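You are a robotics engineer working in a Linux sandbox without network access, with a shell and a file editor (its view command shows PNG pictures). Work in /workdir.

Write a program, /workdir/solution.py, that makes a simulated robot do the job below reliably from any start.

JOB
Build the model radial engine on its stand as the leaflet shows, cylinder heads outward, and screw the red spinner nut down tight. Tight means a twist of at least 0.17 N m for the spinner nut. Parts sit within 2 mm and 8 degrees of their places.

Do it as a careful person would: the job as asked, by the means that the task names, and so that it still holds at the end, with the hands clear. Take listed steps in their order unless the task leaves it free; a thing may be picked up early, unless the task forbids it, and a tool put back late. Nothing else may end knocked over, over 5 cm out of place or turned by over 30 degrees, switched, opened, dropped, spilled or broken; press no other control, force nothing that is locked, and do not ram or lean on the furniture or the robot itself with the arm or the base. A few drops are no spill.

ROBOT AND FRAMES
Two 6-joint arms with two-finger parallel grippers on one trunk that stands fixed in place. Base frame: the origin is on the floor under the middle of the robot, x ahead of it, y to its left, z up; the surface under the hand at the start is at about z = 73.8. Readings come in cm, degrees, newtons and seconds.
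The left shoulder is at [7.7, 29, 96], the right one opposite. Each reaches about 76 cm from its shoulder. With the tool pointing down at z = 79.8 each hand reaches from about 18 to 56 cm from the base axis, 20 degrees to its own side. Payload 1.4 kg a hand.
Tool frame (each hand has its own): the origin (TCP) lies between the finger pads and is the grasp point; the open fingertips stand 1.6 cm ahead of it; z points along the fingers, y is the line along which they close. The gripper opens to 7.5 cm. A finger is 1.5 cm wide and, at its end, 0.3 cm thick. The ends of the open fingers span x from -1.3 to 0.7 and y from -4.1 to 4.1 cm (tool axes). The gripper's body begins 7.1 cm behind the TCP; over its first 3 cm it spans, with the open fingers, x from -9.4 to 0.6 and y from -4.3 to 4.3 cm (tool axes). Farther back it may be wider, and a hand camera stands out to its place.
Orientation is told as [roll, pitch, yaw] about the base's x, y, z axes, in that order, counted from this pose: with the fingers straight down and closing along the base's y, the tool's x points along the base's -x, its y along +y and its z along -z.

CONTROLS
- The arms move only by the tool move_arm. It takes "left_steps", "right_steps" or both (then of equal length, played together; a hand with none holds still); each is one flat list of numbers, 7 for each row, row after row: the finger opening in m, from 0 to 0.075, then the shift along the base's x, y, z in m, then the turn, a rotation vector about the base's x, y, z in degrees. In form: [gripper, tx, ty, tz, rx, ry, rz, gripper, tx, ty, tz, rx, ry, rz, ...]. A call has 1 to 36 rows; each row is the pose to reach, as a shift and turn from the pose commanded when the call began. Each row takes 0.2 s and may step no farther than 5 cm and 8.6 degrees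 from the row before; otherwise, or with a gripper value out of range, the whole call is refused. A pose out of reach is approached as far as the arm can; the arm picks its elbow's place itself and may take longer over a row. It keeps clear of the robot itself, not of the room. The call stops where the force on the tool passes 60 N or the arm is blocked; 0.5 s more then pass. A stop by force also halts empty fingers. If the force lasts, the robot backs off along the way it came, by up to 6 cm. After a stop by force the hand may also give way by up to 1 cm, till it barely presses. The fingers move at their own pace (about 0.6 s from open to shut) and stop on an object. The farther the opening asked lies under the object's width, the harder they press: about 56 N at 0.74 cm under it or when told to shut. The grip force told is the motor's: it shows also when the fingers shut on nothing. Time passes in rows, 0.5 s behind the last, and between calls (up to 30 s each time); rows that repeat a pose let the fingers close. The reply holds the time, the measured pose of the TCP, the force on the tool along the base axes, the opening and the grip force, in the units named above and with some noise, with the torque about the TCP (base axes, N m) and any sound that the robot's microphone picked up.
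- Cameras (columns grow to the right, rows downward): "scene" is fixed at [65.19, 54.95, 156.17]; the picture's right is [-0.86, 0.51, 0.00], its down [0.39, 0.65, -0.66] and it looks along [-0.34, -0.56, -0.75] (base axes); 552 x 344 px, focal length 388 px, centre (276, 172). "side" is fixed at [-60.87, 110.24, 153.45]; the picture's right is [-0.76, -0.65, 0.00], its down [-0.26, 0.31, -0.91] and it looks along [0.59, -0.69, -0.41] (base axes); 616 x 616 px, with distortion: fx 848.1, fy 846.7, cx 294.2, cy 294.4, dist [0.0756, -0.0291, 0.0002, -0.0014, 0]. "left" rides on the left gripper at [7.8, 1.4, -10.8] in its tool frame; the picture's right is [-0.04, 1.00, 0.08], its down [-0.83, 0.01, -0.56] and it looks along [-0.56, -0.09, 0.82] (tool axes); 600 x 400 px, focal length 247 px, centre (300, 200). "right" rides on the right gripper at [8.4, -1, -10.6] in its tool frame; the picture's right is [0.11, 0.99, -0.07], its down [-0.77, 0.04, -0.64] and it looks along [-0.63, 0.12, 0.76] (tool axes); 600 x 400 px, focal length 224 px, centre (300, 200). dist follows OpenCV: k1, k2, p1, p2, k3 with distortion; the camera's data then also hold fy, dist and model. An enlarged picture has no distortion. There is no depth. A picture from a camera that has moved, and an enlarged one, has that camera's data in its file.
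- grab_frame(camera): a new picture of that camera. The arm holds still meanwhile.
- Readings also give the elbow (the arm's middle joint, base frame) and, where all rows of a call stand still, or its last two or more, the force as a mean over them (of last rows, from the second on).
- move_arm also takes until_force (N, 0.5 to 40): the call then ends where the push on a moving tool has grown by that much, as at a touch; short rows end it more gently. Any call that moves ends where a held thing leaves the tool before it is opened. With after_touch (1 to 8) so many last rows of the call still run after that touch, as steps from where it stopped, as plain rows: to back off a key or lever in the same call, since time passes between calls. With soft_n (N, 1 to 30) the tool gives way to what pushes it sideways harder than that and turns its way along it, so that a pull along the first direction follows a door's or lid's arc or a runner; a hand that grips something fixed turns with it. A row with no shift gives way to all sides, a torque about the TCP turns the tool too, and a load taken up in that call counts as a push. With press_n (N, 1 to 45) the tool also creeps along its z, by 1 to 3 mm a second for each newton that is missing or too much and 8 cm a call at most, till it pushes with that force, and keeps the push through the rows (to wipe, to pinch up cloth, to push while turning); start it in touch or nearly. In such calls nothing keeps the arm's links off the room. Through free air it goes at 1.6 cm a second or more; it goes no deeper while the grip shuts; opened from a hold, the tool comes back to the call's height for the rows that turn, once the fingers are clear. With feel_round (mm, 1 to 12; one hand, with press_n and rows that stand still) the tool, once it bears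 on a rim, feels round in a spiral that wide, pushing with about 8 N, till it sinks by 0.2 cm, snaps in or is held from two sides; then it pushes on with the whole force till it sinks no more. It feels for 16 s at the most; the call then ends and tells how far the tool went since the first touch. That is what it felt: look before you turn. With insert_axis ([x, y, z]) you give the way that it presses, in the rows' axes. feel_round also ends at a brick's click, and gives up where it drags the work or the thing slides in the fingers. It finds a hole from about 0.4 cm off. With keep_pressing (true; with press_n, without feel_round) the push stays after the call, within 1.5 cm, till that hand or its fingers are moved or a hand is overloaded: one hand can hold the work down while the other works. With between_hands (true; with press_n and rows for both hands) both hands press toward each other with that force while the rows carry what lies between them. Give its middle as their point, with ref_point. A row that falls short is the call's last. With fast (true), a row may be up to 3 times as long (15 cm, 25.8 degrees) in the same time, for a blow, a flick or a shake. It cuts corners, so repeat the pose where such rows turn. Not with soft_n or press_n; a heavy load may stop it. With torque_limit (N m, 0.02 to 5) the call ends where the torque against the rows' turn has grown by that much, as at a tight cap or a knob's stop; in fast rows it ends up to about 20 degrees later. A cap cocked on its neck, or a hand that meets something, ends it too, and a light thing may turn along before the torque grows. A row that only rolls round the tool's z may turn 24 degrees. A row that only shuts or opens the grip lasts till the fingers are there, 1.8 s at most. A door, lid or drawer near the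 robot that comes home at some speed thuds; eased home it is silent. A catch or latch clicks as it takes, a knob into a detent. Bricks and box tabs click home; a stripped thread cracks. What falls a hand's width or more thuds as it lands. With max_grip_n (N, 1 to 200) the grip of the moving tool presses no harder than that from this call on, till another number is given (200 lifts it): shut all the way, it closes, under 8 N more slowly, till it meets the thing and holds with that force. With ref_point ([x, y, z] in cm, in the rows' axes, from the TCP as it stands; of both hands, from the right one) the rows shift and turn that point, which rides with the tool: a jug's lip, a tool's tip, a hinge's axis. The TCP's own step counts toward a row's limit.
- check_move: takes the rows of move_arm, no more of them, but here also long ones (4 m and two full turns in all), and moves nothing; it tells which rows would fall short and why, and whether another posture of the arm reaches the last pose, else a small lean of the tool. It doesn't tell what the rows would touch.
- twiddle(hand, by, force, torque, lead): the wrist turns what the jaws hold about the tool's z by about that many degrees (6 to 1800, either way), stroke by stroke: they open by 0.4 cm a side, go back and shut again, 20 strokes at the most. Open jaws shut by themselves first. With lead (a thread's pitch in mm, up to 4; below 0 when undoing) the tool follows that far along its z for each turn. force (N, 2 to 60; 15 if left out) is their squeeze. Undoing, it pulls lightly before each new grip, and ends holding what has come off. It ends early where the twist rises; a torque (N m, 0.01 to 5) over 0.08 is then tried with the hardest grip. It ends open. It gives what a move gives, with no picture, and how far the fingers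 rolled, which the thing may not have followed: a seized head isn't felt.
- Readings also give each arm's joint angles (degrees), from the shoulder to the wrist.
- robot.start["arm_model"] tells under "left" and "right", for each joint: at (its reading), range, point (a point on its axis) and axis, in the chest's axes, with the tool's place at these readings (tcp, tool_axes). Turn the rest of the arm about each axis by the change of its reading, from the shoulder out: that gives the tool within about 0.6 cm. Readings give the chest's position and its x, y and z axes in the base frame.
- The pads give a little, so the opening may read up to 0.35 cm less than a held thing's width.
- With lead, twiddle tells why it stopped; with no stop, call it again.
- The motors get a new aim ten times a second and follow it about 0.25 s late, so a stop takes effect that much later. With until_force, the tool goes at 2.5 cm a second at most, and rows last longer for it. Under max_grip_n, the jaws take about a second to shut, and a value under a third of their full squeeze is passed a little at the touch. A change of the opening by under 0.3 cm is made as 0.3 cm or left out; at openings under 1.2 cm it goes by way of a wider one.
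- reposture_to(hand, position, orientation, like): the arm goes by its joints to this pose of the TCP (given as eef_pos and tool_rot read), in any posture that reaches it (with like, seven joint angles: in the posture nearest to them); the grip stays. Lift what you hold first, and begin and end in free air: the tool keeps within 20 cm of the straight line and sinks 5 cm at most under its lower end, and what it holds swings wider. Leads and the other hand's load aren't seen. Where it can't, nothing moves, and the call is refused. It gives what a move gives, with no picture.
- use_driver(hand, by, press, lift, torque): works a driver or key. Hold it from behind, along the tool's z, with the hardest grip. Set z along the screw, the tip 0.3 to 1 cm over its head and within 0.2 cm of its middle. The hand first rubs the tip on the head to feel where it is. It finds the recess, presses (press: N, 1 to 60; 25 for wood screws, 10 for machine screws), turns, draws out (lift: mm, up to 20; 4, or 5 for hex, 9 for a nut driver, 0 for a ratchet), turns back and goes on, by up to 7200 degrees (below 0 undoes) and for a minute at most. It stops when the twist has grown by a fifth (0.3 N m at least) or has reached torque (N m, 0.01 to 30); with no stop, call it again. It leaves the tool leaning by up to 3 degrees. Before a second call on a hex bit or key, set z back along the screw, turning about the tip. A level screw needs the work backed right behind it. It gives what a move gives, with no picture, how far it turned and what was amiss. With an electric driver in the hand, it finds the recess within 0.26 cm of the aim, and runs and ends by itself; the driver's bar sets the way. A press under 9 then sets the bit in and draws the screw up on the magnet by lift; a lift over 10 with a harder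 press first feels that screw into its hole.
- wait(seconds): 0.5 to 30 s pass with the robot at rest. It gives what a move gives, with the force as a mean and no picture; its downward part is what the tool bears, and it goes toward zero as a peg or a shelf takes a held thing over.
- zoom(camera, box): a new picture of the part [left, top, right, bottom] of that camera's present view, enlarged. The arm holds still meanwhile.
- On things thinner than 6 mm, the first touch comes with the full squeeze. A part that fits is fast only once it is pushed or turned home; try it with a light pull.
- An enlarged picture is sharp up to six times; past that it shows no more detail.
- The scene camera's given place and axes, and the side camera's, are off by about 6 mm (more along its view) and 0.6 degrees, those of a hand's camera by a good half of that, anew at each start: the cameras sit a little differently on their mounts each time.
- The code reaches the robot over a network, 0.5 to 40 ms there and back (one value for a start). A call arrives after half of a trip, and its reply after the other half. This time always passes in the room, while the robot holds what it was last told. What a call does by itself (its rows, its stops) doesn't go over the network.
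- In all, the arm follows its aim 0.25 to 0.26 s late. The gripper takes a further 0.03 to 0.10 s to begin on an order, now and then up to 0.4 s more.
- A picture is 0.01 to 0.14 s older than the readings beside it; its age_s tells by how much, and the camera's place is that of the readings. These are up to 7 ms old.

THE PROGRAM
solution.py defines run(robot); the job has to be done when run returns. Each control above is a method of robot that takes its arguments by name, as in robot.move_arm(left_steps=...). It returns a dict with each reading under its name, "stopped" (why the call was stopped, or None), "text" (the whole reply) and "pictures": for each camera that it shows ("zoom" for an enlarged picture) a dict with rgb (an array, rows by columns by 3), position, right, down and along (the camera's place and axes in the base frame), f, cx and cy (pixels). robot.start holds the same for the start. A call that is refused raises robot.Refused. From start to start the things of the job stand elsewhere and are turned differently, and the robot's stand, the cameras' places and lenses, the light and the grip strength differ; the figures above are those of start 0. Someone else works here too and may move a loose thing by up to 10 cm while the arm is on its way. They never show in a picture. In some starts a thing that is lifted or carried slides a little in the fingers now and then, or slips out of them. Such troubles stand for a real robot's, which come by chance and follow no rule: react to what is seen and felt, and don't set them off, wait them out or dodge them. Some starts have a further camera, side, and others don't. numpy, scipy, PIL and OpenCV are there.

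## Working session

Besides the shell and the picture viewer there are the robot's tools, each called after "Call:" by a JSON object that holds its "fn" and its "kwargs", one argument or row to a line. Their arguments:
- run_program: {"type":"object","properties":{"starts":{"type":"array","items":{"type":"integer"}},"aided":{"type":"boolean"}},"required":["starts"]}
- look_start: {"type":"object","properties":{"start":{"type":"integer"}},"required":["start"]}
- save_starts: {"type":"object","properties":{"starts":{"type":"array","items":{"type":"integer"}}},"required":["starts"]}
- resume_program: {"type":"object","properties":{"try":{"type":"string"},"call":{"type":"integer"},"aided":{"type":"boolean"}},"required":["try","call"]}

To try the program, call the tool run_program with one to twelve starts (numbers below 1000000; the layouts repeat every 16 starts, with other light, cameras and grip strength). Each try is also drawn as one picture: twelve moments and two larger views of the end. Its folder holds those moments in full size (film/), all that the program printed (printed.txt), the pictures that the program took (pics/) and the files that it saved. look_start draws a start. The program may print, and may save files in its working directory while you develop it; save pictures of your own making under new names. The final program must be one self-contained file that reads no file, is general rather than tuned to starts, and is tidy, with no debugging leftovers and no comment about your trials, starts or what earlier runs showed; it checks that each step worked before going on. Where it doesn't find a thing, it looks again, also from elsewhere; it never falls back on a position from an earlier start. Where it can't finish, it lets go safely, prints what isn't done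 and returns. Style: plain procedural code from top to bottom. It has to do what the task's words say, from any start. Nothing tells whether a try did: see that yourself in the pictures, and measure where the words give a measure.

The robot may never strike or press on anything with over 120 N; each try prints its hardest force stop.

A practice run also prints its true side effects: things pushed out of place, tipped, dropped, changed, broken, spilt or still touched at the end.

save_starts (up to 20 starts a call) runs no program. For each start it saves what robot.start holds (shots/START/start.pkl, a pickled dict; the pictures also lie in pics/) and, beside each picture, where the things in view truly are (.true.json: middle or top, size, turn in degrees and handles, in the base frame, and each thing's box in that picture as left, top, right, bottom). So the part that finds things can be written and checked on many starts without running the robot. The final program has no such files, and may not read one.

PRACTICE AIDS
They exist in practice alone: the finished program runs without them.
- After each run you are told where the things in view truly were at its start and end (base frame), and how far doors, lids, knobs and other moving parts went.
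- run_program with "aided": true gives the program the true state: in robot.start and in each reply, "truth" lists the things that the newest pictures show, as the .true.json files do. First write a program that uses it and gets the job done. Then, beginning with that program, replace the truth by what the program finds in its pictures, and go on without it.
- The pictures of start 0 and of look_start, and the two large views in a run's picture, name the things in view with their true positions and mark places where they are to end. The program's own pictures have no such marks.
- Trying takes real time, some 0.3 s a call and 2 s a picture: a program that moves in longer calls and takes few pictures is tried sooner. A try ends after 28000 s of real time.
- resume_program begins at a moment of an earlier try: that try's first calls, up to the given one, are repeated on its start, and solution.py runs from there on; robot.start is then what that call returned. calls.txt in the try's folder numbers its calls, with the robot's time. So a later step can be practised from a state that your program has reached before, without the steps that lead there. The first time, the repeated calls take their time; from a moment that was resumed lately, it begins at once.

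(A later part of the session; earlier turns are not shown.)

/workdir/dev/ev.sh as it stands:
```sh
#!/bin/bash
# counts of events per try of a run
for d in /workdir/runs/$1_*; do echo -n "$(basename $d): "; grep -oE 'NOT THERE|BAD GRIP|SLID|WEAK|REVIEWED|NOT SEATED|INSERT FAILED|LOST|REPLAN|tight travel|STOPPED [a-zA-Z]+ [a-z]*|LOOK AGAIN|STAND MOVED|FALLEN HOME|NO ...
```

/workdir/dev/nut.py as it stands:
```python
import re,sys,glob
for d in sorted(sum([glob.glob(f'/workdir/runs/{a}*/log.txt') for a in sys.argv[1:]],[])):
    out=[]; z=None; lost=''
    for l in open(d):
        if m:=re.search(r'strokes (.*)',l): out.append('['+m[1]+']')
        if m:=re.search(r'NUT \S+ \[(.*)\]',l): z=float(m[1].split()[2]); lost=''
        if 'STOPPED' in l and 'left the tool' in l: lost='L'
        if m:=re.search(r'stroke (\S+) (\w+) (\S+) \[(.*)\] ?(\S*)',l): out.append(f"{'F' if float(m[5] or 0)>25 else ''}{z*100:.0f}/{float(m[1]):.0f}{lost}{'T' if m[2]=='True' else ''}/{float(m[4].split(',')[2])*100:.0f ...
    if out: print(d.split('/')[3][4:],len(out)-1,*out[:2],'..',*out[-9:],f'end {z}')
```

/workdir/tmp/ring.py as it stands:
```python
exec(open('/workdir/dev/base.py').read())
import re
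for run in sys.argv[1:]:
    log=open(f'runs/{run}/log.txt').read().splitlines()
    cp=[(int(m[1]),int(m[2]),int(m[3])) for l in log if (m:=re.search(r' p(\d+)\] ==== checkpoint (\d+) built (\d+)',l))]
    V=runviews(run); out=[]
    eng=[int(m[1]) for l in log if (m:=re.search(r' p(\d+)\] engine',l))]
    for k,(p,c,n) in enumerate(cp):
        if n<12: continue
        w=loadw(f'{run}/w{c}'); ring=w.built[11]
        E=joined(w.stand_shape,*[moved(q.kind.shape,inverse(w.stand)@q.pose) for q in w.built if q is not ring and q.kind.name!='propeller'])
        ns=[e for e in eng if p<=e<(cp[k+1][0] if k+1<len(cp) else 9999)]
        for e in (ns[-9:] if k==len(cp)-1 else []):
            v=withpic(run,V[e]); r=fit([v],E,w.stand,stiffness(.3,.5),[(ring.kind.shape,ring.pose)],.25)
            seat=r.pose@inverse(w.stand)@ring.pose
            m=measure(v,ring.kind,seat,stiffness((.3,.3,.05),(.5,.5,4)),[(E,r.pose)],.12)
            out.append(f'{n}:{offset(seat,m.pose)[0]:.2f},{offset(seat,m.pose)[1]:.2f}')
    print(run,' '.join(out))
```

Call:
{"fn": "run_program", "kwargs": {
  "starts": [96,98,103,104,106,108,110,111],
  "aided": true
}}

```text
start 96: the program ran to its end; ended at 1150 s after 687 calls; force stops 0; side effects: none; picture: runs/028_start96/film.png
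truly, at the start (base frame, cm): engine stand middle [47.3, -0.6, 77.5], turned -83.0 degrees; model crankshaft middle [45.9, 31.8, 79.3], turned -119.0 degrees; finned cylinder middle [41.4, -35.3, 76.1], turned 159.0 degrees; finned cylinder middle [54.9, -18.3, 76.1], turned -152.0 degrees; finned cylinder middle [43.2, -16.3, 76.1], turned 165.0 degrees; finned cylinder middle [31.5, 25.2, 76.1], turned -41.0 degrees; finned cylinder middle [30.2, -1.3, 76.1], turned -71.0 degrees; finned cylinder middle [49.7, 23.4, 76.1], turned 39.0 degrees; finned cylinder middle [38.6, 34.5, 76.1], turned -8.0 degrees; finned cylinder middle [50.1, -33.8, 76.1], turned 26.0 degrees; finned cylinder middle [56.1, 22.3, 76.1], turned -132.0 degrees; ignition ring middle [61.1, -29.2, 75.2], turned 143.0 degrees; large brass gear middle [49.3, -44.3, 74.9], turned 165.0 degrees; gear cover middle [25.4, 11.7, 75.2], turned 156.0 degrees; small steel gear middle [44.2, -24.0, 75.2], turned 95.0 degrees; nose case middle [34.9, -35.7, 75.4], turned 102.0 degrees
truly, at the end (base frame, cm): engine stand middle [47.3, -0.6, 77.5], turned -84.0 degrees; model crankshaft middle [47.3, -0.6, 83.8], turned -175.0 degrees; finned cylinder middle [40.7, 0.9, 78.9], turned 167.0 degrees; finned cylinder middle [44.6, -6.8, 78.9], turned -114.0 degrees; finned cylinder middle [49.1, -7.1, 78.9], turned -74.0 degrees; finned cylinder middle [51.9, 4.2, 78.9], turned 46.0 degrees; finned cylinder middle [43.3, 4.8, 78.9], turned 126.0 degrees; finned cylinder middle [52.9, -4.4, 78.9], turned -34.0 degrees; finned cylinder middle [41.3, -3.7, 78.9], turned -154.0 degrees; finned cylinder middle [53.9, 0.1, 78.9], turned 7.0 degrees; finned cylinder middle [47.7, 6.1, 78.9], turned 86.0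 degrees; ignition ring middle [47.2, -0.7, 80.8], turned 176.0 degrees; large brass gear middle [47.3, -0.6, 81.0], turned -100.0 degrees; gear cover middle [47.3, -0.6, 82.2], turned -24.0 degrees; small steel gear middle [47.3, -0.6, 83.4], turned 164.0 degrees; nose case middle [47.2, -0.7, 84.6], turned 71.0 degrees
The engine is built and its spinner nut is tight.
calls 687 wait 2502 cpu 143

start 98: the program ran to its end; ended at 1083 s after 673 calls; force stops 0; side effects: none; picture: runs/028_start98/film.png
truly, at the start (base frame, cm): engine stand middle [42.1, -8.2, 77.6], turned -93.0 degrees; model crankshaft middle [56.3, 21.7, 79.5], turned 123.0 degrees; finned cylinder middle [44.3, -46.0, 76.1], turned 150.0 degrees; finned cylinder middle [28.0, -18.7, 76.1], turned 63.0 degrees; finned cylinder middle [51.0, 28.1, 76.1], turned 173.0 degrees; finned cylinder middle [40.2, 19.5, 76.1], turned 158.0 degrees; finned cylinder middle [21.7, -21.3, 76.1], turned -50.0 degrees; finned cylinder middle [53.8, 12.1, 76.1], turned -94.0 degrees; finned cylinder middle [34.9, 13.0, 76.1], turned -112.0 degrees; finned cylinder middle [45.2, -35.4, 76.1], turned -77.0 degrees; finned cylinder middle [26.0, -8.3, 76.1], turned 10.0 degrees; ignition ring middle [37.0, -30.4, 75.1], turned -106.0 degrees; large brass gear middle [29.5, 1.8, 75.3], turned -146.0 degrees; gear cover middle [31.7, -40.9, 75.3], turned 46.0 degrees; small steel gear middle [21.3, -39.8, 75.2], turned 22.0 degrees; nose case middle [30.3, -26.2, 75.3], turned 127.0 degrees
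truly, at the end (base frame, cm): engine stand middle [42.1, -8.2, 77.6], turned -93.0 degrees; model crankshaft middle [42.1, -8.2, 84.3], turned 85.0 degrees; finned cylinder middle [42.9, -15.2, 79.1], turned -84.0 degrees; finned cylinder middle [49.2, -8.6, 79.1], turned -3.0 degrees; finned cylinder middle [38.9, -1.8, 79.1], turned 117.0 degrees; finned cylinder middle [43.7, -1.2, 79.1], turned 77.0 degrees; finned cylinder middle [35.3, -10.2, 79.1], turned -163.0 degrees; finned cylinder middle [38.2, -14.1, 79.1], turned -123.0 degrees; finned cylinder middle [35.5, -5.4, 79.1], turned 157.0 degrees; finned cylinder middle [47.8, -3.9, 79.1], turned 37.0 degrees; finned cylinder middle [47.3, -13.1, 79.1], turned -44.0 degrees; ignition ring middle [42.1, -8.2, 81.1], turned -101.0 degrees; large brass gear middle [42.1, -8.1, 81.2], turned -177.0 degrees; gear cover middle [42.1, -8.1, 82.6], turned -89.0 degrees; small steel gear middle [42.1, -8.2, 83.8], turned -101.0 degrees; nose case middle [42.1, -8.2, 85.1], turned 92.0 degrees
The engine is built and its spinner nut is tight.
calls 673 wait 2368 cpu 120

start 103: the program ran to its end; ended at 1211 s after 755 calls; force stops 0; side effects: none; picture: runs/028_start103/film.png
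truly, at the start (base frame, cm): engine stand middle [40.9, -5.0, 77.8], turned -86.0 degrees; model crankshaft middle [47.4, 26.8, 79.7], turned 1.0 degrees; finned cylinder middle [54.6, -36.9, 76.2], turned 70.0 degrees; finned cylinder middle [32.3, -18.3, 76.2], turned 18.0 degrees; finned cylinder middle [27.6, -0.7, 76.2], turned -18.0 degrees; finned cylinder middle [33.3, 21.3, 76.2], turned 104.0 degrees; finned cylinder middle [50.0, -16.9, 76.2], turned 117.0 degrees; finned cylinder middle [45.4, 20.5, 76.2], turned -107.0 degrees; finned cylinder middle [53.0, 19.6, 76.2], turned 123.0 degrees; finned cylinder middle [43.9, -38.8, 76.2], turned -175.0 degrees; finned cylinder middle [25.1, 23.0, 76.2], turned -95.0 degrees; ignition ring middle [41.6, -25.3, 75.2], turned -173.0 degrees; large brass gear middle [35.1, -37.6, 75.4], turned 47.0 degrees; gear cover middle [23.1, -10.3, 75.2], turned -16.0 degrees; small steel gear middle [35.4, -30.2, 75.3], turned 119.0 degrees; nose case middle [50.4, -23.7, 75.4], turned 99.0 degrees
truly, at the end (base frame, cm): engine stand middle [40.9, -4.9, 77.8], turned -87.0 degrees; model crankshaft middle [40.9, -5.0, 84.6], turned -88.0 degrees; finned cylinder middle [37.7, -11.4, 79.3], turned -117.0 degrees; finned cylinder middle [48.2, -4.5, 79.3], turned 4.0 degrees; finned cylinder middle [34.3, -7.8, 79.3], turned -156.0 degrees; finned cylinder middle [41.7, 2.2, 79.3], turned 84.0 degrees; finned cylinder middle [46.8, -9.3, 79.3], turned -36.0 degrees; finned cylinder middle [36.9, 1.1, 79.3], turned 124.0 degrees; finned cylinder middle [34.0, -2.9, 79.3], turned 164.0 degrees; finned cylinder middle [42.6, -12.0, 79.3], turned -76.0 degrees; finned cylinder middle [46.1, 0.0, 79.3], turned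 44.0 degrees; ignition ring middle [40.9, -4.9, 81.3], turned -160.0 degrees; large brass gear middle [40.9, -4.9, 81.5], turned 32.0 degrees; gear cover middle [40.9, -4.9, 82.8], turned -40.0 degrees; small steel gear middle [40.9, -4.9, 84.1], turned 78.0 degrees; nose case middle [40.9, -4.9, 85.4], turned 129.0 degrees
The engine is built and its spinner nut is tight.
calls 755 wait 2506 cpu 139

start 104: the program ran to its end; ended at 1111 s after 703 calls; force stops 0; side effects: none; picture: runs/028_start104/film.png
truly, at the start (base frame, cm): engine stand middle [47.2, -5.2, 77.0], turned -61.0 degrees; model crankshaft middle [45.4, 31.9, 78.9], turned -177.0 degrees; finned cylinder middle [58.2, -22.2, 75.4], turned 108.0 degrees; finned cylinder middle [34.1, -4.3, 75.4], turned 103.0 degrees; finned cylinder middle [27.5, 27.9, 75.4], turned -155.0 degrees; finned cylinder middle [30.6, 23.1, 75.4], turned -167.0 degrees; finned cylinder middle [59.7, -16.5, 75.4], turned -177.0 degrees; finned cylinder middle [47.0, 24.3, 75.4], turned -60.0 degrees; finned cylinder middle [49.5, 37.1, 75.4], turned -153.0 degrees; finned cylinder middle [62.6, -31.8, 75.4], turned -71.0 degrees; finned cylinder middle [25.7, 13.5, 75.4], turned -114.0 degrees; ignition ring middle [48.8, -23.1, 74.5], turned 128.0 degrees; large brass gear middle [49.7, -33.5, 74.6], turned 149.0 degrees; gear cover middle [33.6, 35.1, 74.6], turned 37.0 degrees; small steel gear middle [38.1, -37.3, 74.5], turned -97.0 degrees; nose case middle [38.3, -30.3, 74.6], turned 25.0 degrees
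truly, at the end (base frame, cm): engine stand middle [47.2, -5.2, 77.0], turned -61.0 degrees; model crankshaft middle [47.2, -5.2, 83.7], turned 117.0 degrees; finned cylinder middle [41.1, -1.4, 78.5], turned 149.0 degrees; finned cylinder middle [51.7, -10.9, 78.5], turned -51.0 degrees; finned cylinder middle [42.4, -10.6, 78.5], turned -132.0 degrees; finned cylinder middle [40.0, -6.3, 78.5], turned -171.0 degrees; finned cylinder middle [47.0, -12.4, 78.5], turned -91.0 degrees; finned cylinder middle [49.8, 1.5, 78.5], turned 69.0 degrees; finned cylinder middle [44.8, 1.6, 78.5], turned 109.0 degrees; finned cylinder middle [54.3, -6.6, 78.5], turned -12.0 degrees; finned cylinder middle [53.5, -1.7, 78.5], turned 29.0 degrees; ignition ring middle [47.2, -5.2, 80.5], turned 121.0 degrees; large brass gear middle [47.2, -5.2, 80.6], turned -6.0 degrees; gear cover middle [47.2, -5.2, 82.0], turned 52.0 degrees; small steel gear middle [47.1, -5.2, 83.3], turned 123.0 degrees; nose case middle [47.1, -5.2, 84.5], turned -128.0 degrees
The engine is built and its spinner nut is tight.
calls 703 wait 2097 cpu 139

start 106: the program ran to its end; ended at 1167 s after 726 calls; force stops 0; side effects: none; picture: runs/028_start106/film.png
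truly, at the start (base frame, cm): engine stand middle [48.7, -2.1, 78.0], turned -103.0 degrees; model crankshaft middle [58.0, 28.8, 80.0], turned -91.0 degrees; finned cylinder middle [56.4, -20.6, 76.6], turned -168.0 degrees; finned cylinder middle [36.1, 20.3, 76.6], turned 169.0 degrees; finned cylinder middle [37.7, 32.3, 76.6], turned -137.0 degrees; finned cylinder middle [43.1, 27.5, 76.6], turned 46.0 degrees; finned cylinder middle [34.6, -10.6, 76.6], turned -43.0 degrees; finned cylinder middle [56.6, 23.2, 76.6], turned 81.0 degrees; finned cylinder middle [63.4, 24.7, 76.6], turned -87.0 degrees; finned cylinder middle [37.1, -32.6, 76.6], turned 137.0 degrees; finned cylinder middle [31.7, 27.0, 75.5], turned -122.0 degrees; ignition ring middle [45.4, -25.4, 75.6], turned 153.0 degrees; large brass gear middle [55.3, -32.0, 75.7], turned 138.0 degrees; gear cover middle [34.6, 7.8, 75.8], turned -61.0 degrees; small steel gear middle [46.4, -41.3, 74.7], turned -118.0 degrees; nose case middle [32.5, -25.6, 75.8], turned -69.0 degrees
truly, at the end (base frame, cm): engine stand middle [48.7, -2.1, 78.0], turned -103.0 degrees; model crankshaft middle [48.7, -2.1, 84.7], turned -105.0 degrees; finned cylinder middle [48.3, -9.2, 79.5], turned -93.0 degrees; finned cylinder middle [42.8, 1.8, 79.5], turned 147.0 degrees; finned cylinder middle [46.7, 4.7, 79.5], turned 107.0 degrees; finned cylinder middle [55.2, 1.1, 79.5], turned 27.0 degrees; finned cylinder middle [55.7, -3.7, 79.5], turned -13.0 degrees; finned cylinder middle [51.5, 4.5, 79.5], turned 68.0 degrees; finned cylinder middle [41.7, -2.9, 79.5], turned -173.0 degrees; finned cylinder middle [53.0, -7.8, 79.5], turned -53.0 degrees; finned cylinder middle [43.9, -7.3, 79.5], turned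 -133.0 degrees; ignition ring middle [48.7, -2.1, 81.6], turned 146.0 degrees; large brass gear middle [48.8, -2.1, 81.7], turned 173.0 degrees; gear cover middle [48.7, -2.1, 83.0], turned -88.0 degrees; small steel gear middle [48.7, -2.1, 84.3], turned -10.0 degrees; nose case middle [48.8, -2.1, 85.5], turned -2.0 degrees
The engine is built and its spinner nut is tight.
calls 726 wait 2292 cpu 177

start 108: the program ran to its end; ended at 1108 s after 704 calls; force stops 0; side effects: none; picture: runs/028_start108/film.png
truly, at the start (base frame, cm): engine stand middle [47.1, 0.8, 78.9], turned -76.0 degrees; model crankshaft middle [54.6, 33.6, 80.8], turned 137.0 degrees; finned cylinder middle [38.0, -22.6, 77.3], turned -109.0 degrees; finned cylinder middle [30.6, -16.6, 77.0], turned 141.0 degrees; finned cylinder middle [33.6, 6.0, 77.3], turned -47.0 degrees; finned cylinder middle [40.7, 26.8, 77.3], turned 154.0 degrees; finned cylinder middle [32.8, -26.9, 77.3], turned -32.0 degrees; finned cylinder middle [55.9, 27.2, 77.3], turned -65.0 degrees; finned cylinder middle [30.6, 20.9, 77.1], turned -36.0 degrees; finned cylinder middle [48.5, -29.8, 77.3], turned 82.0 degrees; finned cylinder middle [53.2, 20.9, 77.3], turned 93.0 degrees; ignition ring middle [51.4, -16.1, 76.4], turned -163.0 degrees; large brass gear middle [36.3, 18.2, 76.5], turned -43.0 degrees; gear cover middle [37.9, -32.2, 76.5], turned -147.0 degrees; small steel gear middle [48.7, -38.7, 75.5], turned -84.0 degrees; nose case middle [58.2, -34.5, 76.5], turned -80.0 degrees
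truly, at the end (base frame, cm): engine stand middle [47.1, 0.8, 78.9], turned -76.0 degrees; model crankshaft middle [47.1, 0.9, 85.6], turned 102.0 degrees; finned cylinder middle [45.1, -6.1, 80.4], turned -106.0 degrees; finned cylinder middle [53.6, -2.4, 80.4], turned -26.0 degrees; finned cylinder middle [54.1, 2.6, 80.4], turned 14.0 degrees; finned cylinder middle [46.7, 8.0, 80.4], turned 94.0 degrees; finned cylinder middle [50.1, -5.7, 80.4], turned -66.0 degrees; finned cylinder middle [42.1, 6.1, 80.4], turned 134.0 degrees; finned cylinder middle [51.4, 6.7, 80.4], turned 54.0 degrees; finned cylinder middle [41.1, -3.2, 80.4], turned -146.0 degrees; finned cylinder middle [40.0, 1.6, 80.4], turned 174.0 degrees; ignition ring middle [47.1, 0.9, 82.4], turned 82.0 degrees; large brass gear middle [47.1, 0.9, 82.6], turned -70.0 degrees; gear cover middle [47.1, 0.9, 83.9], turned -176.0 degrees; small steel gear middle [47.1, 0.9, 85.2], turned 24.0 degrees; nose case middle [47.1, 0.8, 86.4], turned -52.0 degrees
The engine is built and its spinner nut is tight.
calls 704 wait 2161 cpu 150

start 110: the program ran to its end; ended at 1078 s after 645 calls; force stops 0; side effects: none; picture: runs/028_start110/film.png
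truly, at the start (base frame, cm): engine stand middle [39.4, -3.7, 78.3], turned -110.0 degrees; model crankshaft middle [49.5, 28.4, 80.1], turned -54.0 degrees; finned cylinder middle [45.9, -45.6, 76.0], turned -144.0 degrees; finned cylinder middle [22.0, -15.2, 76.9], turned -169.0 degrees; finned cylinder middle [25.8, -1.2, 76.9], turned 18.0 degrees; finned cylinder middle [32.2, 26.9, 76.9], turned -25.0 degrees; finned cylinder middle [43.9, -15.8, 76.9], turned 38.0 degrees; finned cylinder middle [47.3, 21.2, 76.9], turned -15.0 degrees; finned cylinder middle [21.1, 9.7, 76.6], turned -11.0 degrees; finned cylinder middle [30.4, -39.1, 76.9], turned -141.0 degrees; finned cylinder middle [43.9, 15.8, 76.9], turned 161.0 degrees; ignition ring middle [39.9, -25.6, 76.0], turned -74.0 degrees; large brass gear middle [24.5, 29.5, 76.1], turned -14.0 degrees; gear cover middle [23.4, -34.8, 76.1], turned -133.0 degrees; small steel gear middle [30.9, -33.0, 76.0], turned -16.0 degrees; nose case middle [19.5, -27.8, 76.1], turned -39.0 degrees
truly, at the end (base frame, cm): engine stand middle [39.4, -3.7, 78.3], turned -110.0 degrees; model crankshaft middle [39.4, -3.7, 84.5], turned -112.0 degrees; finned cylinder middle [42.7, -9.5, 79.7], turned -60.0 degrees; finned cylinder middle [38.3, -10.2, 79.7], turned -100.0 degrees; finned cylinder middle [32.8, -3.7, 79.7], turned -180.0 degrees; finned cylinder middle [45.6, -1.4, 79.7], turned 20.0 degrees; finned cylinder middle [45.7, -5.9, 79.7], turned -20.0 degrees; finned cylinder middle [42.8, 2.1, 79.7], turned 60.0 degrees; finned cylinder middle [34.3, -8.0, 79.7], turned -140.0 degrees; finned cylinder middle [34.3, 0.6, 79.7], turned 140.0 degrees; finned cylinder middle [38.2, 2.9, 79.7],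 turned 100.0 degrees; ignition ring middle [39.5, -3.7, 81.6], turned -34.0 degrees; large brass gear middle [39.4, -3.7, 81.7], turned 8.0 degrees; gear cover middle [39.4, -3.7, 82.9], turned -6.0 degrees; small steel gear middle [39.4, -3.7, 84.1], turned -53.0 degrees; nose case middle [39.4, -3.7, 85.3], turned 130.0 degrees
The engine is built and its spinner nut is tight.
calls 645 wait 2250 cpu 146

start 111: the program ran to its end; ended at 1332 s after 829 calls; force stops 0; side effects: none; picture: runs/028_start111/film.png
truly, at the start (base frame, cm): engine stand middle [52.5, 1.8, 77.4], turned -71.0 degrees; model crankshaft middle [57.0, 35.4, 79.2], turned 103.0 degrees; finned cylinder middle [66.3, -19.8, 75.9], turned 149.0 degrees; finned cylinder middle [40.5, -8.8, 75.9], turned -24.0 degrees; finned cylinder middle [48.7, 42.4, 75.1], turned -19.0 degrees; finned cylinder middle [43.3, 29.3, 75.9], turned 77.0 degrees; finned cylinder middle [63.5, -11.2, 75.9], turned -38.0 degrees; finned cylinder middle [55.6, 29.7, 75.9], turned 170.0 degrees; finned cylinder middle [60.7, 38.3, 75.9], turned 146.0 degrees; finned cylinder middle [66.3, -40.5, 74.9], turned -14.0 degrees; finned cylinder middle [60.2, 22.4, 75.9], turned 47.0 degrees; ignition ring middle [54.4, -19.7, 75.0], turned 155.0 degrees; large brass gear middle [57.8, -27.9, 75.1], turned 140.0 degrees; gear cover middle [36.4, 27.0, 75.2], turned -4.0 degrees; small steel gear middle [48.1, -32.6, 75.0], turned 121.0 degrees; nose case middle [40.3, -19.7, 75.2], turned -161.0 degrees
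truly, at the end (base frame, cm): engine stand middle [52.5, 1.8, 77.4], turned -72.0 degrees; model crankshaft middle [52.5, 1.8, 83.8], turned 108.0 degrees; finned cylinder middle [47.2, -2.4, 78.8], turned -142.0 degrees; finned cylinder middle [58.9, -0.7, 78.8], turned -22.0 degrees; finned cylinder middle [59.1, 4.0, 78.8], turned 18.0 degrees; finned cylinder middle [55.8, -4.3, 78.8], turned -62.0 degrees; finned cylinder middle [45.7, 2.0, 78.8], turned 178.0 degrees; finned cylinder middle [51.1, -4.9, 78.8], turned -102.0 degrees; finned cylinder middle [51.6, 8.6, 78.8], turned 98.0 degrees; finned cylinder middle [47.4, 6.4, 78.8], turned 138.0 degrees; finned cylinder middle [56.1, 7.7, 78.8], turned 59.0 degrees; ignition ring middle [52.5, 1.8, 80.8], turned -168.0 degrees; large brass gear middle [52.5, 1.8, 80.9], turned 177.0 degrees; gear cover middle [52.5, 1.8, 82.2], turned 45.0 degrees; small steel gear middle [52.5, 1.8, 83.4], turned 109.0 degrees; nose case middle [52.5, 1.9, 84.6], turned 156.0 degrees
The engine is built and its spinner nut is tight.
calls 829 wait 2918 cpu 167
```

```bash
cd /workdir && bash dev/ev.sh 028; python3 dev/nut.py 028; python3 tmp/ring.py runs/028_* 2>&1 | tail -20
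```

```text
028_start103: 2 KEY;1 REVIEWED;2 STOPPED stopped in;7 down 1;2 down 2;1 down 3;1 down 4;1 down 5;3 held hidden;1 tight travel;
028_start104: 2 KEY;1 REVIEWED;2 STOPPED stopped in;2 WEAK;6 down 1;1 down 2;1 down 3;4 held hidden;3 tight travel;
028_start106: 1 ASKEW;2 KEY;1 REVIEWED;2 STOPPED stopped in;8 WEAK;6 down 1;3 down 2;1 down 3;5 held hidden;1 tight travel;
028_start108: 2 KEY;1 REVIEWED;2 STOPPED stopped in;12 WEAK;4 down 1;2 down 2;1 down 3;1 down 4;3 held hidden;
028_start110: 3 KEY;3 STOPPED stopped in;2 WEAK;5 down 1;2 held hidden;
028_start111: 1 ASKEW;1 BAD GRIP;1 KEY;1 REPLAN;1 REVIEWED;1 STOPPED stopped in;11 WEAK;7 down 1;2 down 2;2 down 3;1 down 4;10 held hidden;2 tight travel;
028_start96: 2 KEY;1 REVIEWED;1 SLID;2 STOPPED stopped in;19 WEAK;3 down 1;1 down 2;1 down 3;1 down 4;11 held hidden;1 tight travel;
028_start98: 4 KEY;1 REVIEWED;4 STOPPED stopped in;5 down 1;3 held hidden;3 tight travel;
start103 17 [right 31 7.5] 63/149/4 .. 34/149/5 30/150/3 28/150/2 20/150/5 18/150/6 11/149/7 9/64T/0 F6/18T/31 F8/3T/4 end 0.08
start104 14 [right 31 7.5] 54/150/11 .. 33/150/5 28/150/5 23/150/9 17/150/3 16/150/7 11/150/6 7/149T/22 F7/0T/6 F4/0T/5 end 0.04
start106 16 [right 29 37.5] 54/140/10 .. 28/139/5 26/140/11 20/140/4 16/139/7 8/140/5 8/140/5 4/139T/21 F4/1T/16 F3/0T/13 end 0.03
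start108 16 [right 28 37.5] 57/135/2 .. 31/135/6 27/135/1 22/135/6 20/135/5 17/135/7 12/135/7 9/42T/0 F7/19T/37 F8/1T/6 end 0.08
start110 15 [right 31 7.5] 48/150/7 .. 25/150/0 22/149/6 18/150/8 14/149/4 8/149/7 7/149/14 6/3T/-1 F0/16T/6 F3/1T/4 end 0.03
start111 23 [left 25 37.5] 64/120/7 .. 17/120/7 15/119/7 10/120/8 8/120/5 6/120/8 F5/20/8 6/20T/5 F2/19T/27 F3/17T/51 end 0.03
start96 21 [right 30 37.5] 71/145/4 .. 25/145/4 22/145/8 18/145/9 F14/20/9 14/145/7 F10/20/3 10/80T/7 F6/18T/36 F5/1T/7 end 0.05
start98 19 [right 31 7.5] 65/149/8 .. 23/149/8 17/150/5 11/150/8 8/150/6 1/37T/-2 F4/19/22 5/1T/0 F3/2T/6 F3/1T/5 end 0.03
Traceback (most recent call last):
  File "/workdir/tmp/ring.py", line 4, in <module>
    log=open(f'runs/{run}/log.txt').read().splitlines()
        ~~~~^^^^^^^^^^^^^^^^^^^^^^^
FileNotFoundError: [Errno 2] No such file or directory: 'runs/runs/028_start103/log.txt'
```

View /workdir/runs/028_start96/film.png

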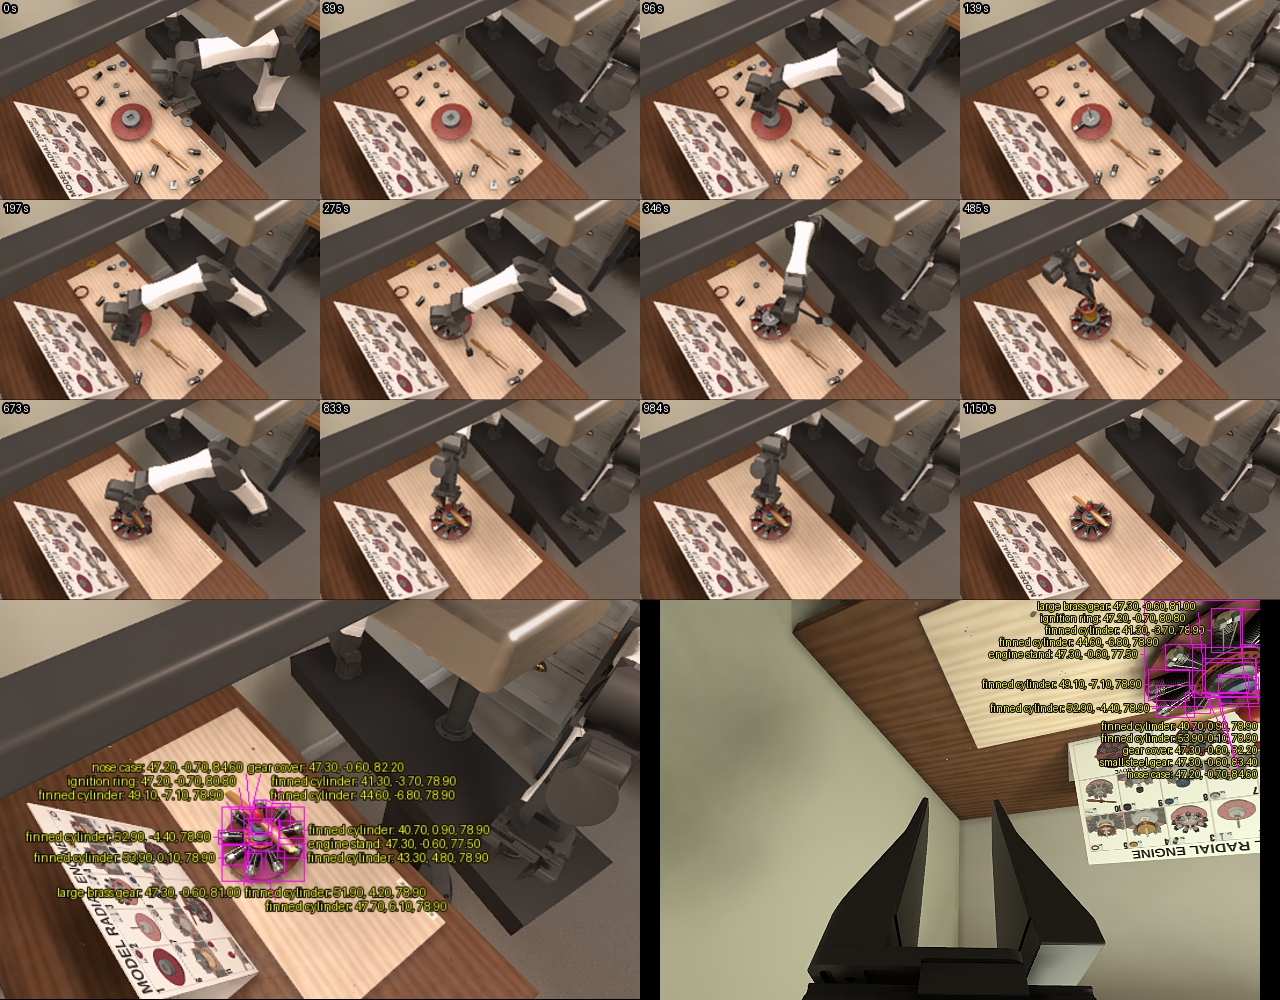

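```bash
cd /workdir && cat src/m_nut.py src/z_run.py
```

```text
# ---------------------------------------------------------------- screwing the nut down

THREAD_TURNS, SNUG_TWIST, TIGHT_TWIST, LIGHT_GRIP, FULL_GRIP, STROKE_STEP = 6, 0.08, 0.25, 14, 200, 5


def stroke_for(w, arm, seat, grasp):
    """Tool poses along the longest clockwise stroke about the shaft that the arm can make with a grasp on the nut."""
    tools = seat @ spin(2, np.arange(360, 0, -STROKE_STEP)) @ grasp.tool
    q, room = joints_for(arm, tools)
    good = np.minimum(room, joints_for(arm, raised(tools, (0, 0, 3)))[1]) > 4
    if good.any():
        good[good] = clearance(arm, q[good], grasp.opening, w.furniture) > 1
    runs = ndimage.label(np.tile(good, 2))[0]
    longest = np.flatnonzero(runs == 1 + np.bincount(runs, minlength=2)[1:].argmax()) % len(tools)
    return tools[longest[max(0, len(longest) - 31) // 2:][:31]]


def turn_nut(w, arm, tools, pace, **options):
    return play(w, arm, leading(arm, joints_for(arm, tools[1:])[0], pace), **options)


def see_nut(w, arm, kind, goal, seat, height):
    """The nut's seat as seen from here and how high the nut stands above it, given what was last known of both; None
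    where the nut isn't on the shaft."""
    view, belief = look_at(w, arm, kind, goal, 1.5), stiffness((0.1, 0.1, 0.3), 3)
    if (seen := see_seat(w, arm, view, goal, (kind.shape, goal @ shift(0, 0, height)))) is not None:
        seat = seen
    result = best_of(measure(view, kind, seat @ shift(0, 0, start), belief, [(w.engine, w.stand)], 0.2)
                     for start in (height, 0.4))
    miss = offset(seat, alike(kind, result.pose, seat))
    note("NUT", result.support, miss); overlay(view, [(kind.shape, result.pose)], "nut")  #dev
    return (seat, miss[2]) if result.support > LIKELY and length(miss[:2]) < 0.5 and length(miss[3:]) < 10 else None


def start_nut(w, leg):
    """Gives the held nut its first turn, pressing it lightly onto the thread."""
    arm, held = leg.arm, leg.arm.tool @ leg.part.in_hand
    axis = shift(*leg.seat[:2, 3], held[2, 3])
    turns = spin(2, -STROKE_STEP * np.arange(max(4, len(stroke_for(w, arm, leg.place.pose, leg.grasp)))))
    turn_nut(w, arm, axis @ turns @ shift(0, 0, -0.25) @ shift(-held[:3, 3]) @ arm.tool, 3)


def make_stroke(w, arm, tools, grasp, hard, limit):
    """Grips the nut, turns it and lets go. Returns how far it was turned, and whether the twist reached the limit."""
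    set_fingers(w, arm, 0, max_grip_n=FULL_GRIP if hard else LIGHT_GRIP)
    turn_nut(w, arm, tools[:5] if hard else raised(tools, (0, 0, -0.15)), 0.5 if hard else 3, torque_limit=limit)
    reached = "torque grew" in (w.reply["stopped"] or "") or w.reply[arm.hand + "_torque"][2] > max(limit, 0.16)
    angle, gripped = length(offset(tools[0], arm.tool)[3:]), arm.gap > 0.8 * grasp.width
    note("stroke", angle, bool(reached and gripped), arm.gap, w.reply[arm.hand + "_torque"], w.reply[arm.hand + "_grip_force"])  #dev
    set_fingers(w, arm, grasp.opening, max_grip_n=FULL_GRIP)
    return angle, reached and gripped


def screw_down(w, nearer, part, goal):
    """Runs the nut down with light strokes and tightens it with short, hard ones: until two in a row reach the twist
    that is wanted, or the whole stand turns along."""
    kind, part.pose, w.astray = part.kind, goal, part
    options = product(w.arms.values(), [grasp for grasp in grasps_for(w, HOLDS[kind.name]) if lean(grasp.tool) > 125])
    arm, grasp = max(options, key=lambda option: len(stroke_for(w, option[0], goal, option[1]))
                     + 2 * (option[0] is nearer) - ((180 - lean(option[1].tool)) / 16) ** 2)
    stroke, arm.opening = inverse(goal) @ stroke_for(w, arm, goal, grasp), grasp.opening
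    note("strokes", arm.hand, len(stroke), 180 - lean(grasp.tool))  #dev
    w.loose.append(part)
    make_way(w, arm)
    arrived = len(stroke) > 1 and travel(w, arm, raised(goal @ stroke[0], (0, 0, 4)))
    forget(w, part)
    seen, turned, hard, reached, stops = arrived and see_nut(w, arm, kind, goal, goal, 0.7), 0, False, False, 0
    while seen and stops < 2 and turned < 2 * 360 * THREAD_TURNS:
        seat, height = seen
        tools = seat @ shift(0, 0, np.clip(height, 0, 1) + 0.12) @ stroke
        renew_aim(w, arm)
        here = length(offset(arm.tool, tools)[:, 3:]).argmin()
        follow(w, arm, joints_for(arm, tools[here::-1])[0], 1.5)
        seen = see_nut(w, arm, kind, goal, seat, height)
        if seen and hard and offset(seat, seen[0])[5] < -3:
            note("STAND TURNED", offset(seat, seen[0]))  #dev
            stops = 2
        elif seen:
            hard = reached or (turned > 360 * THREAD_TURNS and not hard)
            limit = TIGHT_TWIST if hard or seen[1] > 0.3 else SNUG_TWIST
            angle, reached = make_stroke(w, arm, tools, grasp, hard, limit)
            stops, turned = (stops + 1) * (hard and reached), turned + max(angle, 40)
    let_go(w, arm, grasp.opening)
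    return stops == 2 and seen[1] < 0.3


# ---------------------------------------------------------------- the job

def fallen_home(w, kind):
    """A loose part of this kind that has fallen into a seat by itself, with that seat."""
    for part, seat in product(w.loose, free_seats(w, kind)):
        if part.kind is kind and not part.unseated:
            goal = alike(kind, seat.pose, part.pose)
            if close_to(raised(goal, (0, 0, seat.short / 2)), part.pose, 0.9, 14):
                return part, goal
    return None


def build_one(w, kind):
    """Gets one more part of a kind built in; tells whether that worked."""
    before, vain_looks = len(w.built), 0
    for _ in range(16):
        checkpoint(w)  #dev
        if w.in_doubt:
            look_again(w)
        known, w.in_doubt = len(w.loose + w.built), False
        if found := fallen_home(w, kind):
            note("FALLEN HOME")  #dev
            forget(w, found[0])
            finish(w, w.arms["right"], *found)
        elif leg := next_leg(w, kind):
            if pick(w, leg):
                put(w, leg)
        else:
            note("NO PLAN")  #dev
            w.in_doubt, vain_looks = True, vain_looks + 1
            w.refuted += [part for part in w.loose if part.kind is kind]
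        w.in_doubt |= len(w.loose + w.built) < known
        if len(w.built) > before or vain_looks > 3:
            break
    return len(w.built) > before


def build(w):
    """Builds the parts in, in the leaflet's order; stops at a part that can't be had or seated."""
    for kind in w.kinds.values():
        while lacking(kind, w.built):
            if not build_one(w, kind):
                return


def run(robot):
    """Does the job, leaves the hands empty and clear, and tells what isn't done."""
    robot = Counted(robot)  #dev
    w = Record(robot=robot, arms={hand: new_arm(hand, robot.start) for hand in SIDE}, built=[], loose=[], refuted=[],
               astray=None, in_doubt=False)
    resize_kit(w, 1.0)
    take_in(w, robot.start)
    if robot.start["t"] > 1: w = resumed(robot); globals()["survey"] = lambda w: True  #dev
    try:
        if survey(w):
            build(w)
    except (robot.Refused, ValueError, IndexError) as trouble:
        import traceback; traceback.print_exc()  #dev
        print("Can't go on:", trouble)
    for arm in w.arms.values():
        lay_down(w, arm)
        park(w, arm)
    undone = [kind.name for kind in w.kinds.values() if lacking(kind, w.built)]
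    print("Not done: " + ", ".join(undone) + "." if undone else "The engine is built and its spinner nut is tight.")
    print("calls", DEV.calls, "wait", int(DEV.wait), "cpu", int(time.process_time()))  #dev
```

```bash
cd /workdir && python3 tmp/ring.py 028_start96 028_start98 028_start103 028_start104 028_start106 028_start108 028_start110 028_start111 2>&1 | cut -c1-200 | tail -40; cat dev/nut.py
```

```text
028_start96 17:-0.06,-0.12 17:-0.06,-0.11 17:-0.06,-0.10 17:-0.06,-0.11 17:-0.06,-0.11 17:-0.06,-0.11 17:-0.06,-0.11 17:-0.06,-0.10 17:-0.06,-0.10
028_start98 17:0.01,-0.06 17:0.01,-0.05 17:0.01,-0.05 17:0.01,-0.05 17:0.01,-0.05 17:0.01,-0.06 17:0.01,-0.05 17:0.02,-0.05 17:0.01,-0.06
028_start103 17:0.03,-0.01 17:0.03,-0.00 17:0.03,-0.01 17:0.03,-0.01 17:0.03,-0.00 17:0.03,-0.01 17:0.03,-0.00 17:0.03,-0.00 17:0.02,-0.01
028_start104 17:0.00,-0.00 17:0.00,-0.01 17:0.00,-0.01 17:0.00,-0.01 17:0.01,-0.00 17:0.00,-0.00 17:0.01,-0.00 17:0.01,0.00 17:0.00,-0.00
028_start106 17:0.02,-0.07 17:0.02,-0.07 17:0.02,-0.08 17:0.02,-0.06 17:0.02,-0.05 17:0.02,-0.05 17:0.02,-0.07 17:0.01,-0.09 17:0.00,-0.10
028_start108 17:-0.01,-0.05 17:-0.01,-0.05 17:-0.00,-0.04 17:-0.00,-0.05 17:0.00,-0.05 17:-0.00,-0.07 17:0.00,-0.06 17:0.00,-0.07 17:0.00,-0.07
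028_start110 17:0.07,-0.02 17:0.08,-0.03 17:0.07,-0.03 17:0.08,-0.03 17:0.08,-0.02 17:0.07,-0.02 17:0.07,-0.02 17:0.07,-0.03 17:0.07,-0.02
028_start111 17:-0.09,-0.05 17:-0.10,-0.05 17:-0.10,-0.06 17:-0.08,-0.05 17:-0.09,-0.05 17:-0.10,-0.05 17:-0.09,-0.06 17:-0.09,-0.05 17:-0.09,-0.05
import re,sys,glob
for d in sorted(sum([glob.glob(f'/workdir/runs/{a}*/log.txt') for a in sys.argv[1:]],[])):
    out=[]; z=None; lost=''
    for l in open(d):
        if m:=re.search(r'strokes (.*)',l): out.append('['+m[1]+']')
        if m:=re.search(r'NUT \S+ \[(.*)\]',l): z=float(m[1].split()[2]); lost=''
        if 'STOPPED' in l and 'left the tool' in l: lost='L'
        if m:=re.search(r'stroke (\S+) (\w+) (\S+) \[(.*)\] ?(\S*)',l): out.append(f"{'F' if float(m[5] or 0)>25 else ''}{z*100:.0f}/{float(m[1]):.0f}{lost}{'T' if m[2]=='True' else ''}/{float(m[4].split(',')[2])*100:.0f}")
    if out: print(d.split('/')[3][4:],len(out)-1,*out[:2],'..',*out[-9:],f'end {z}')
```

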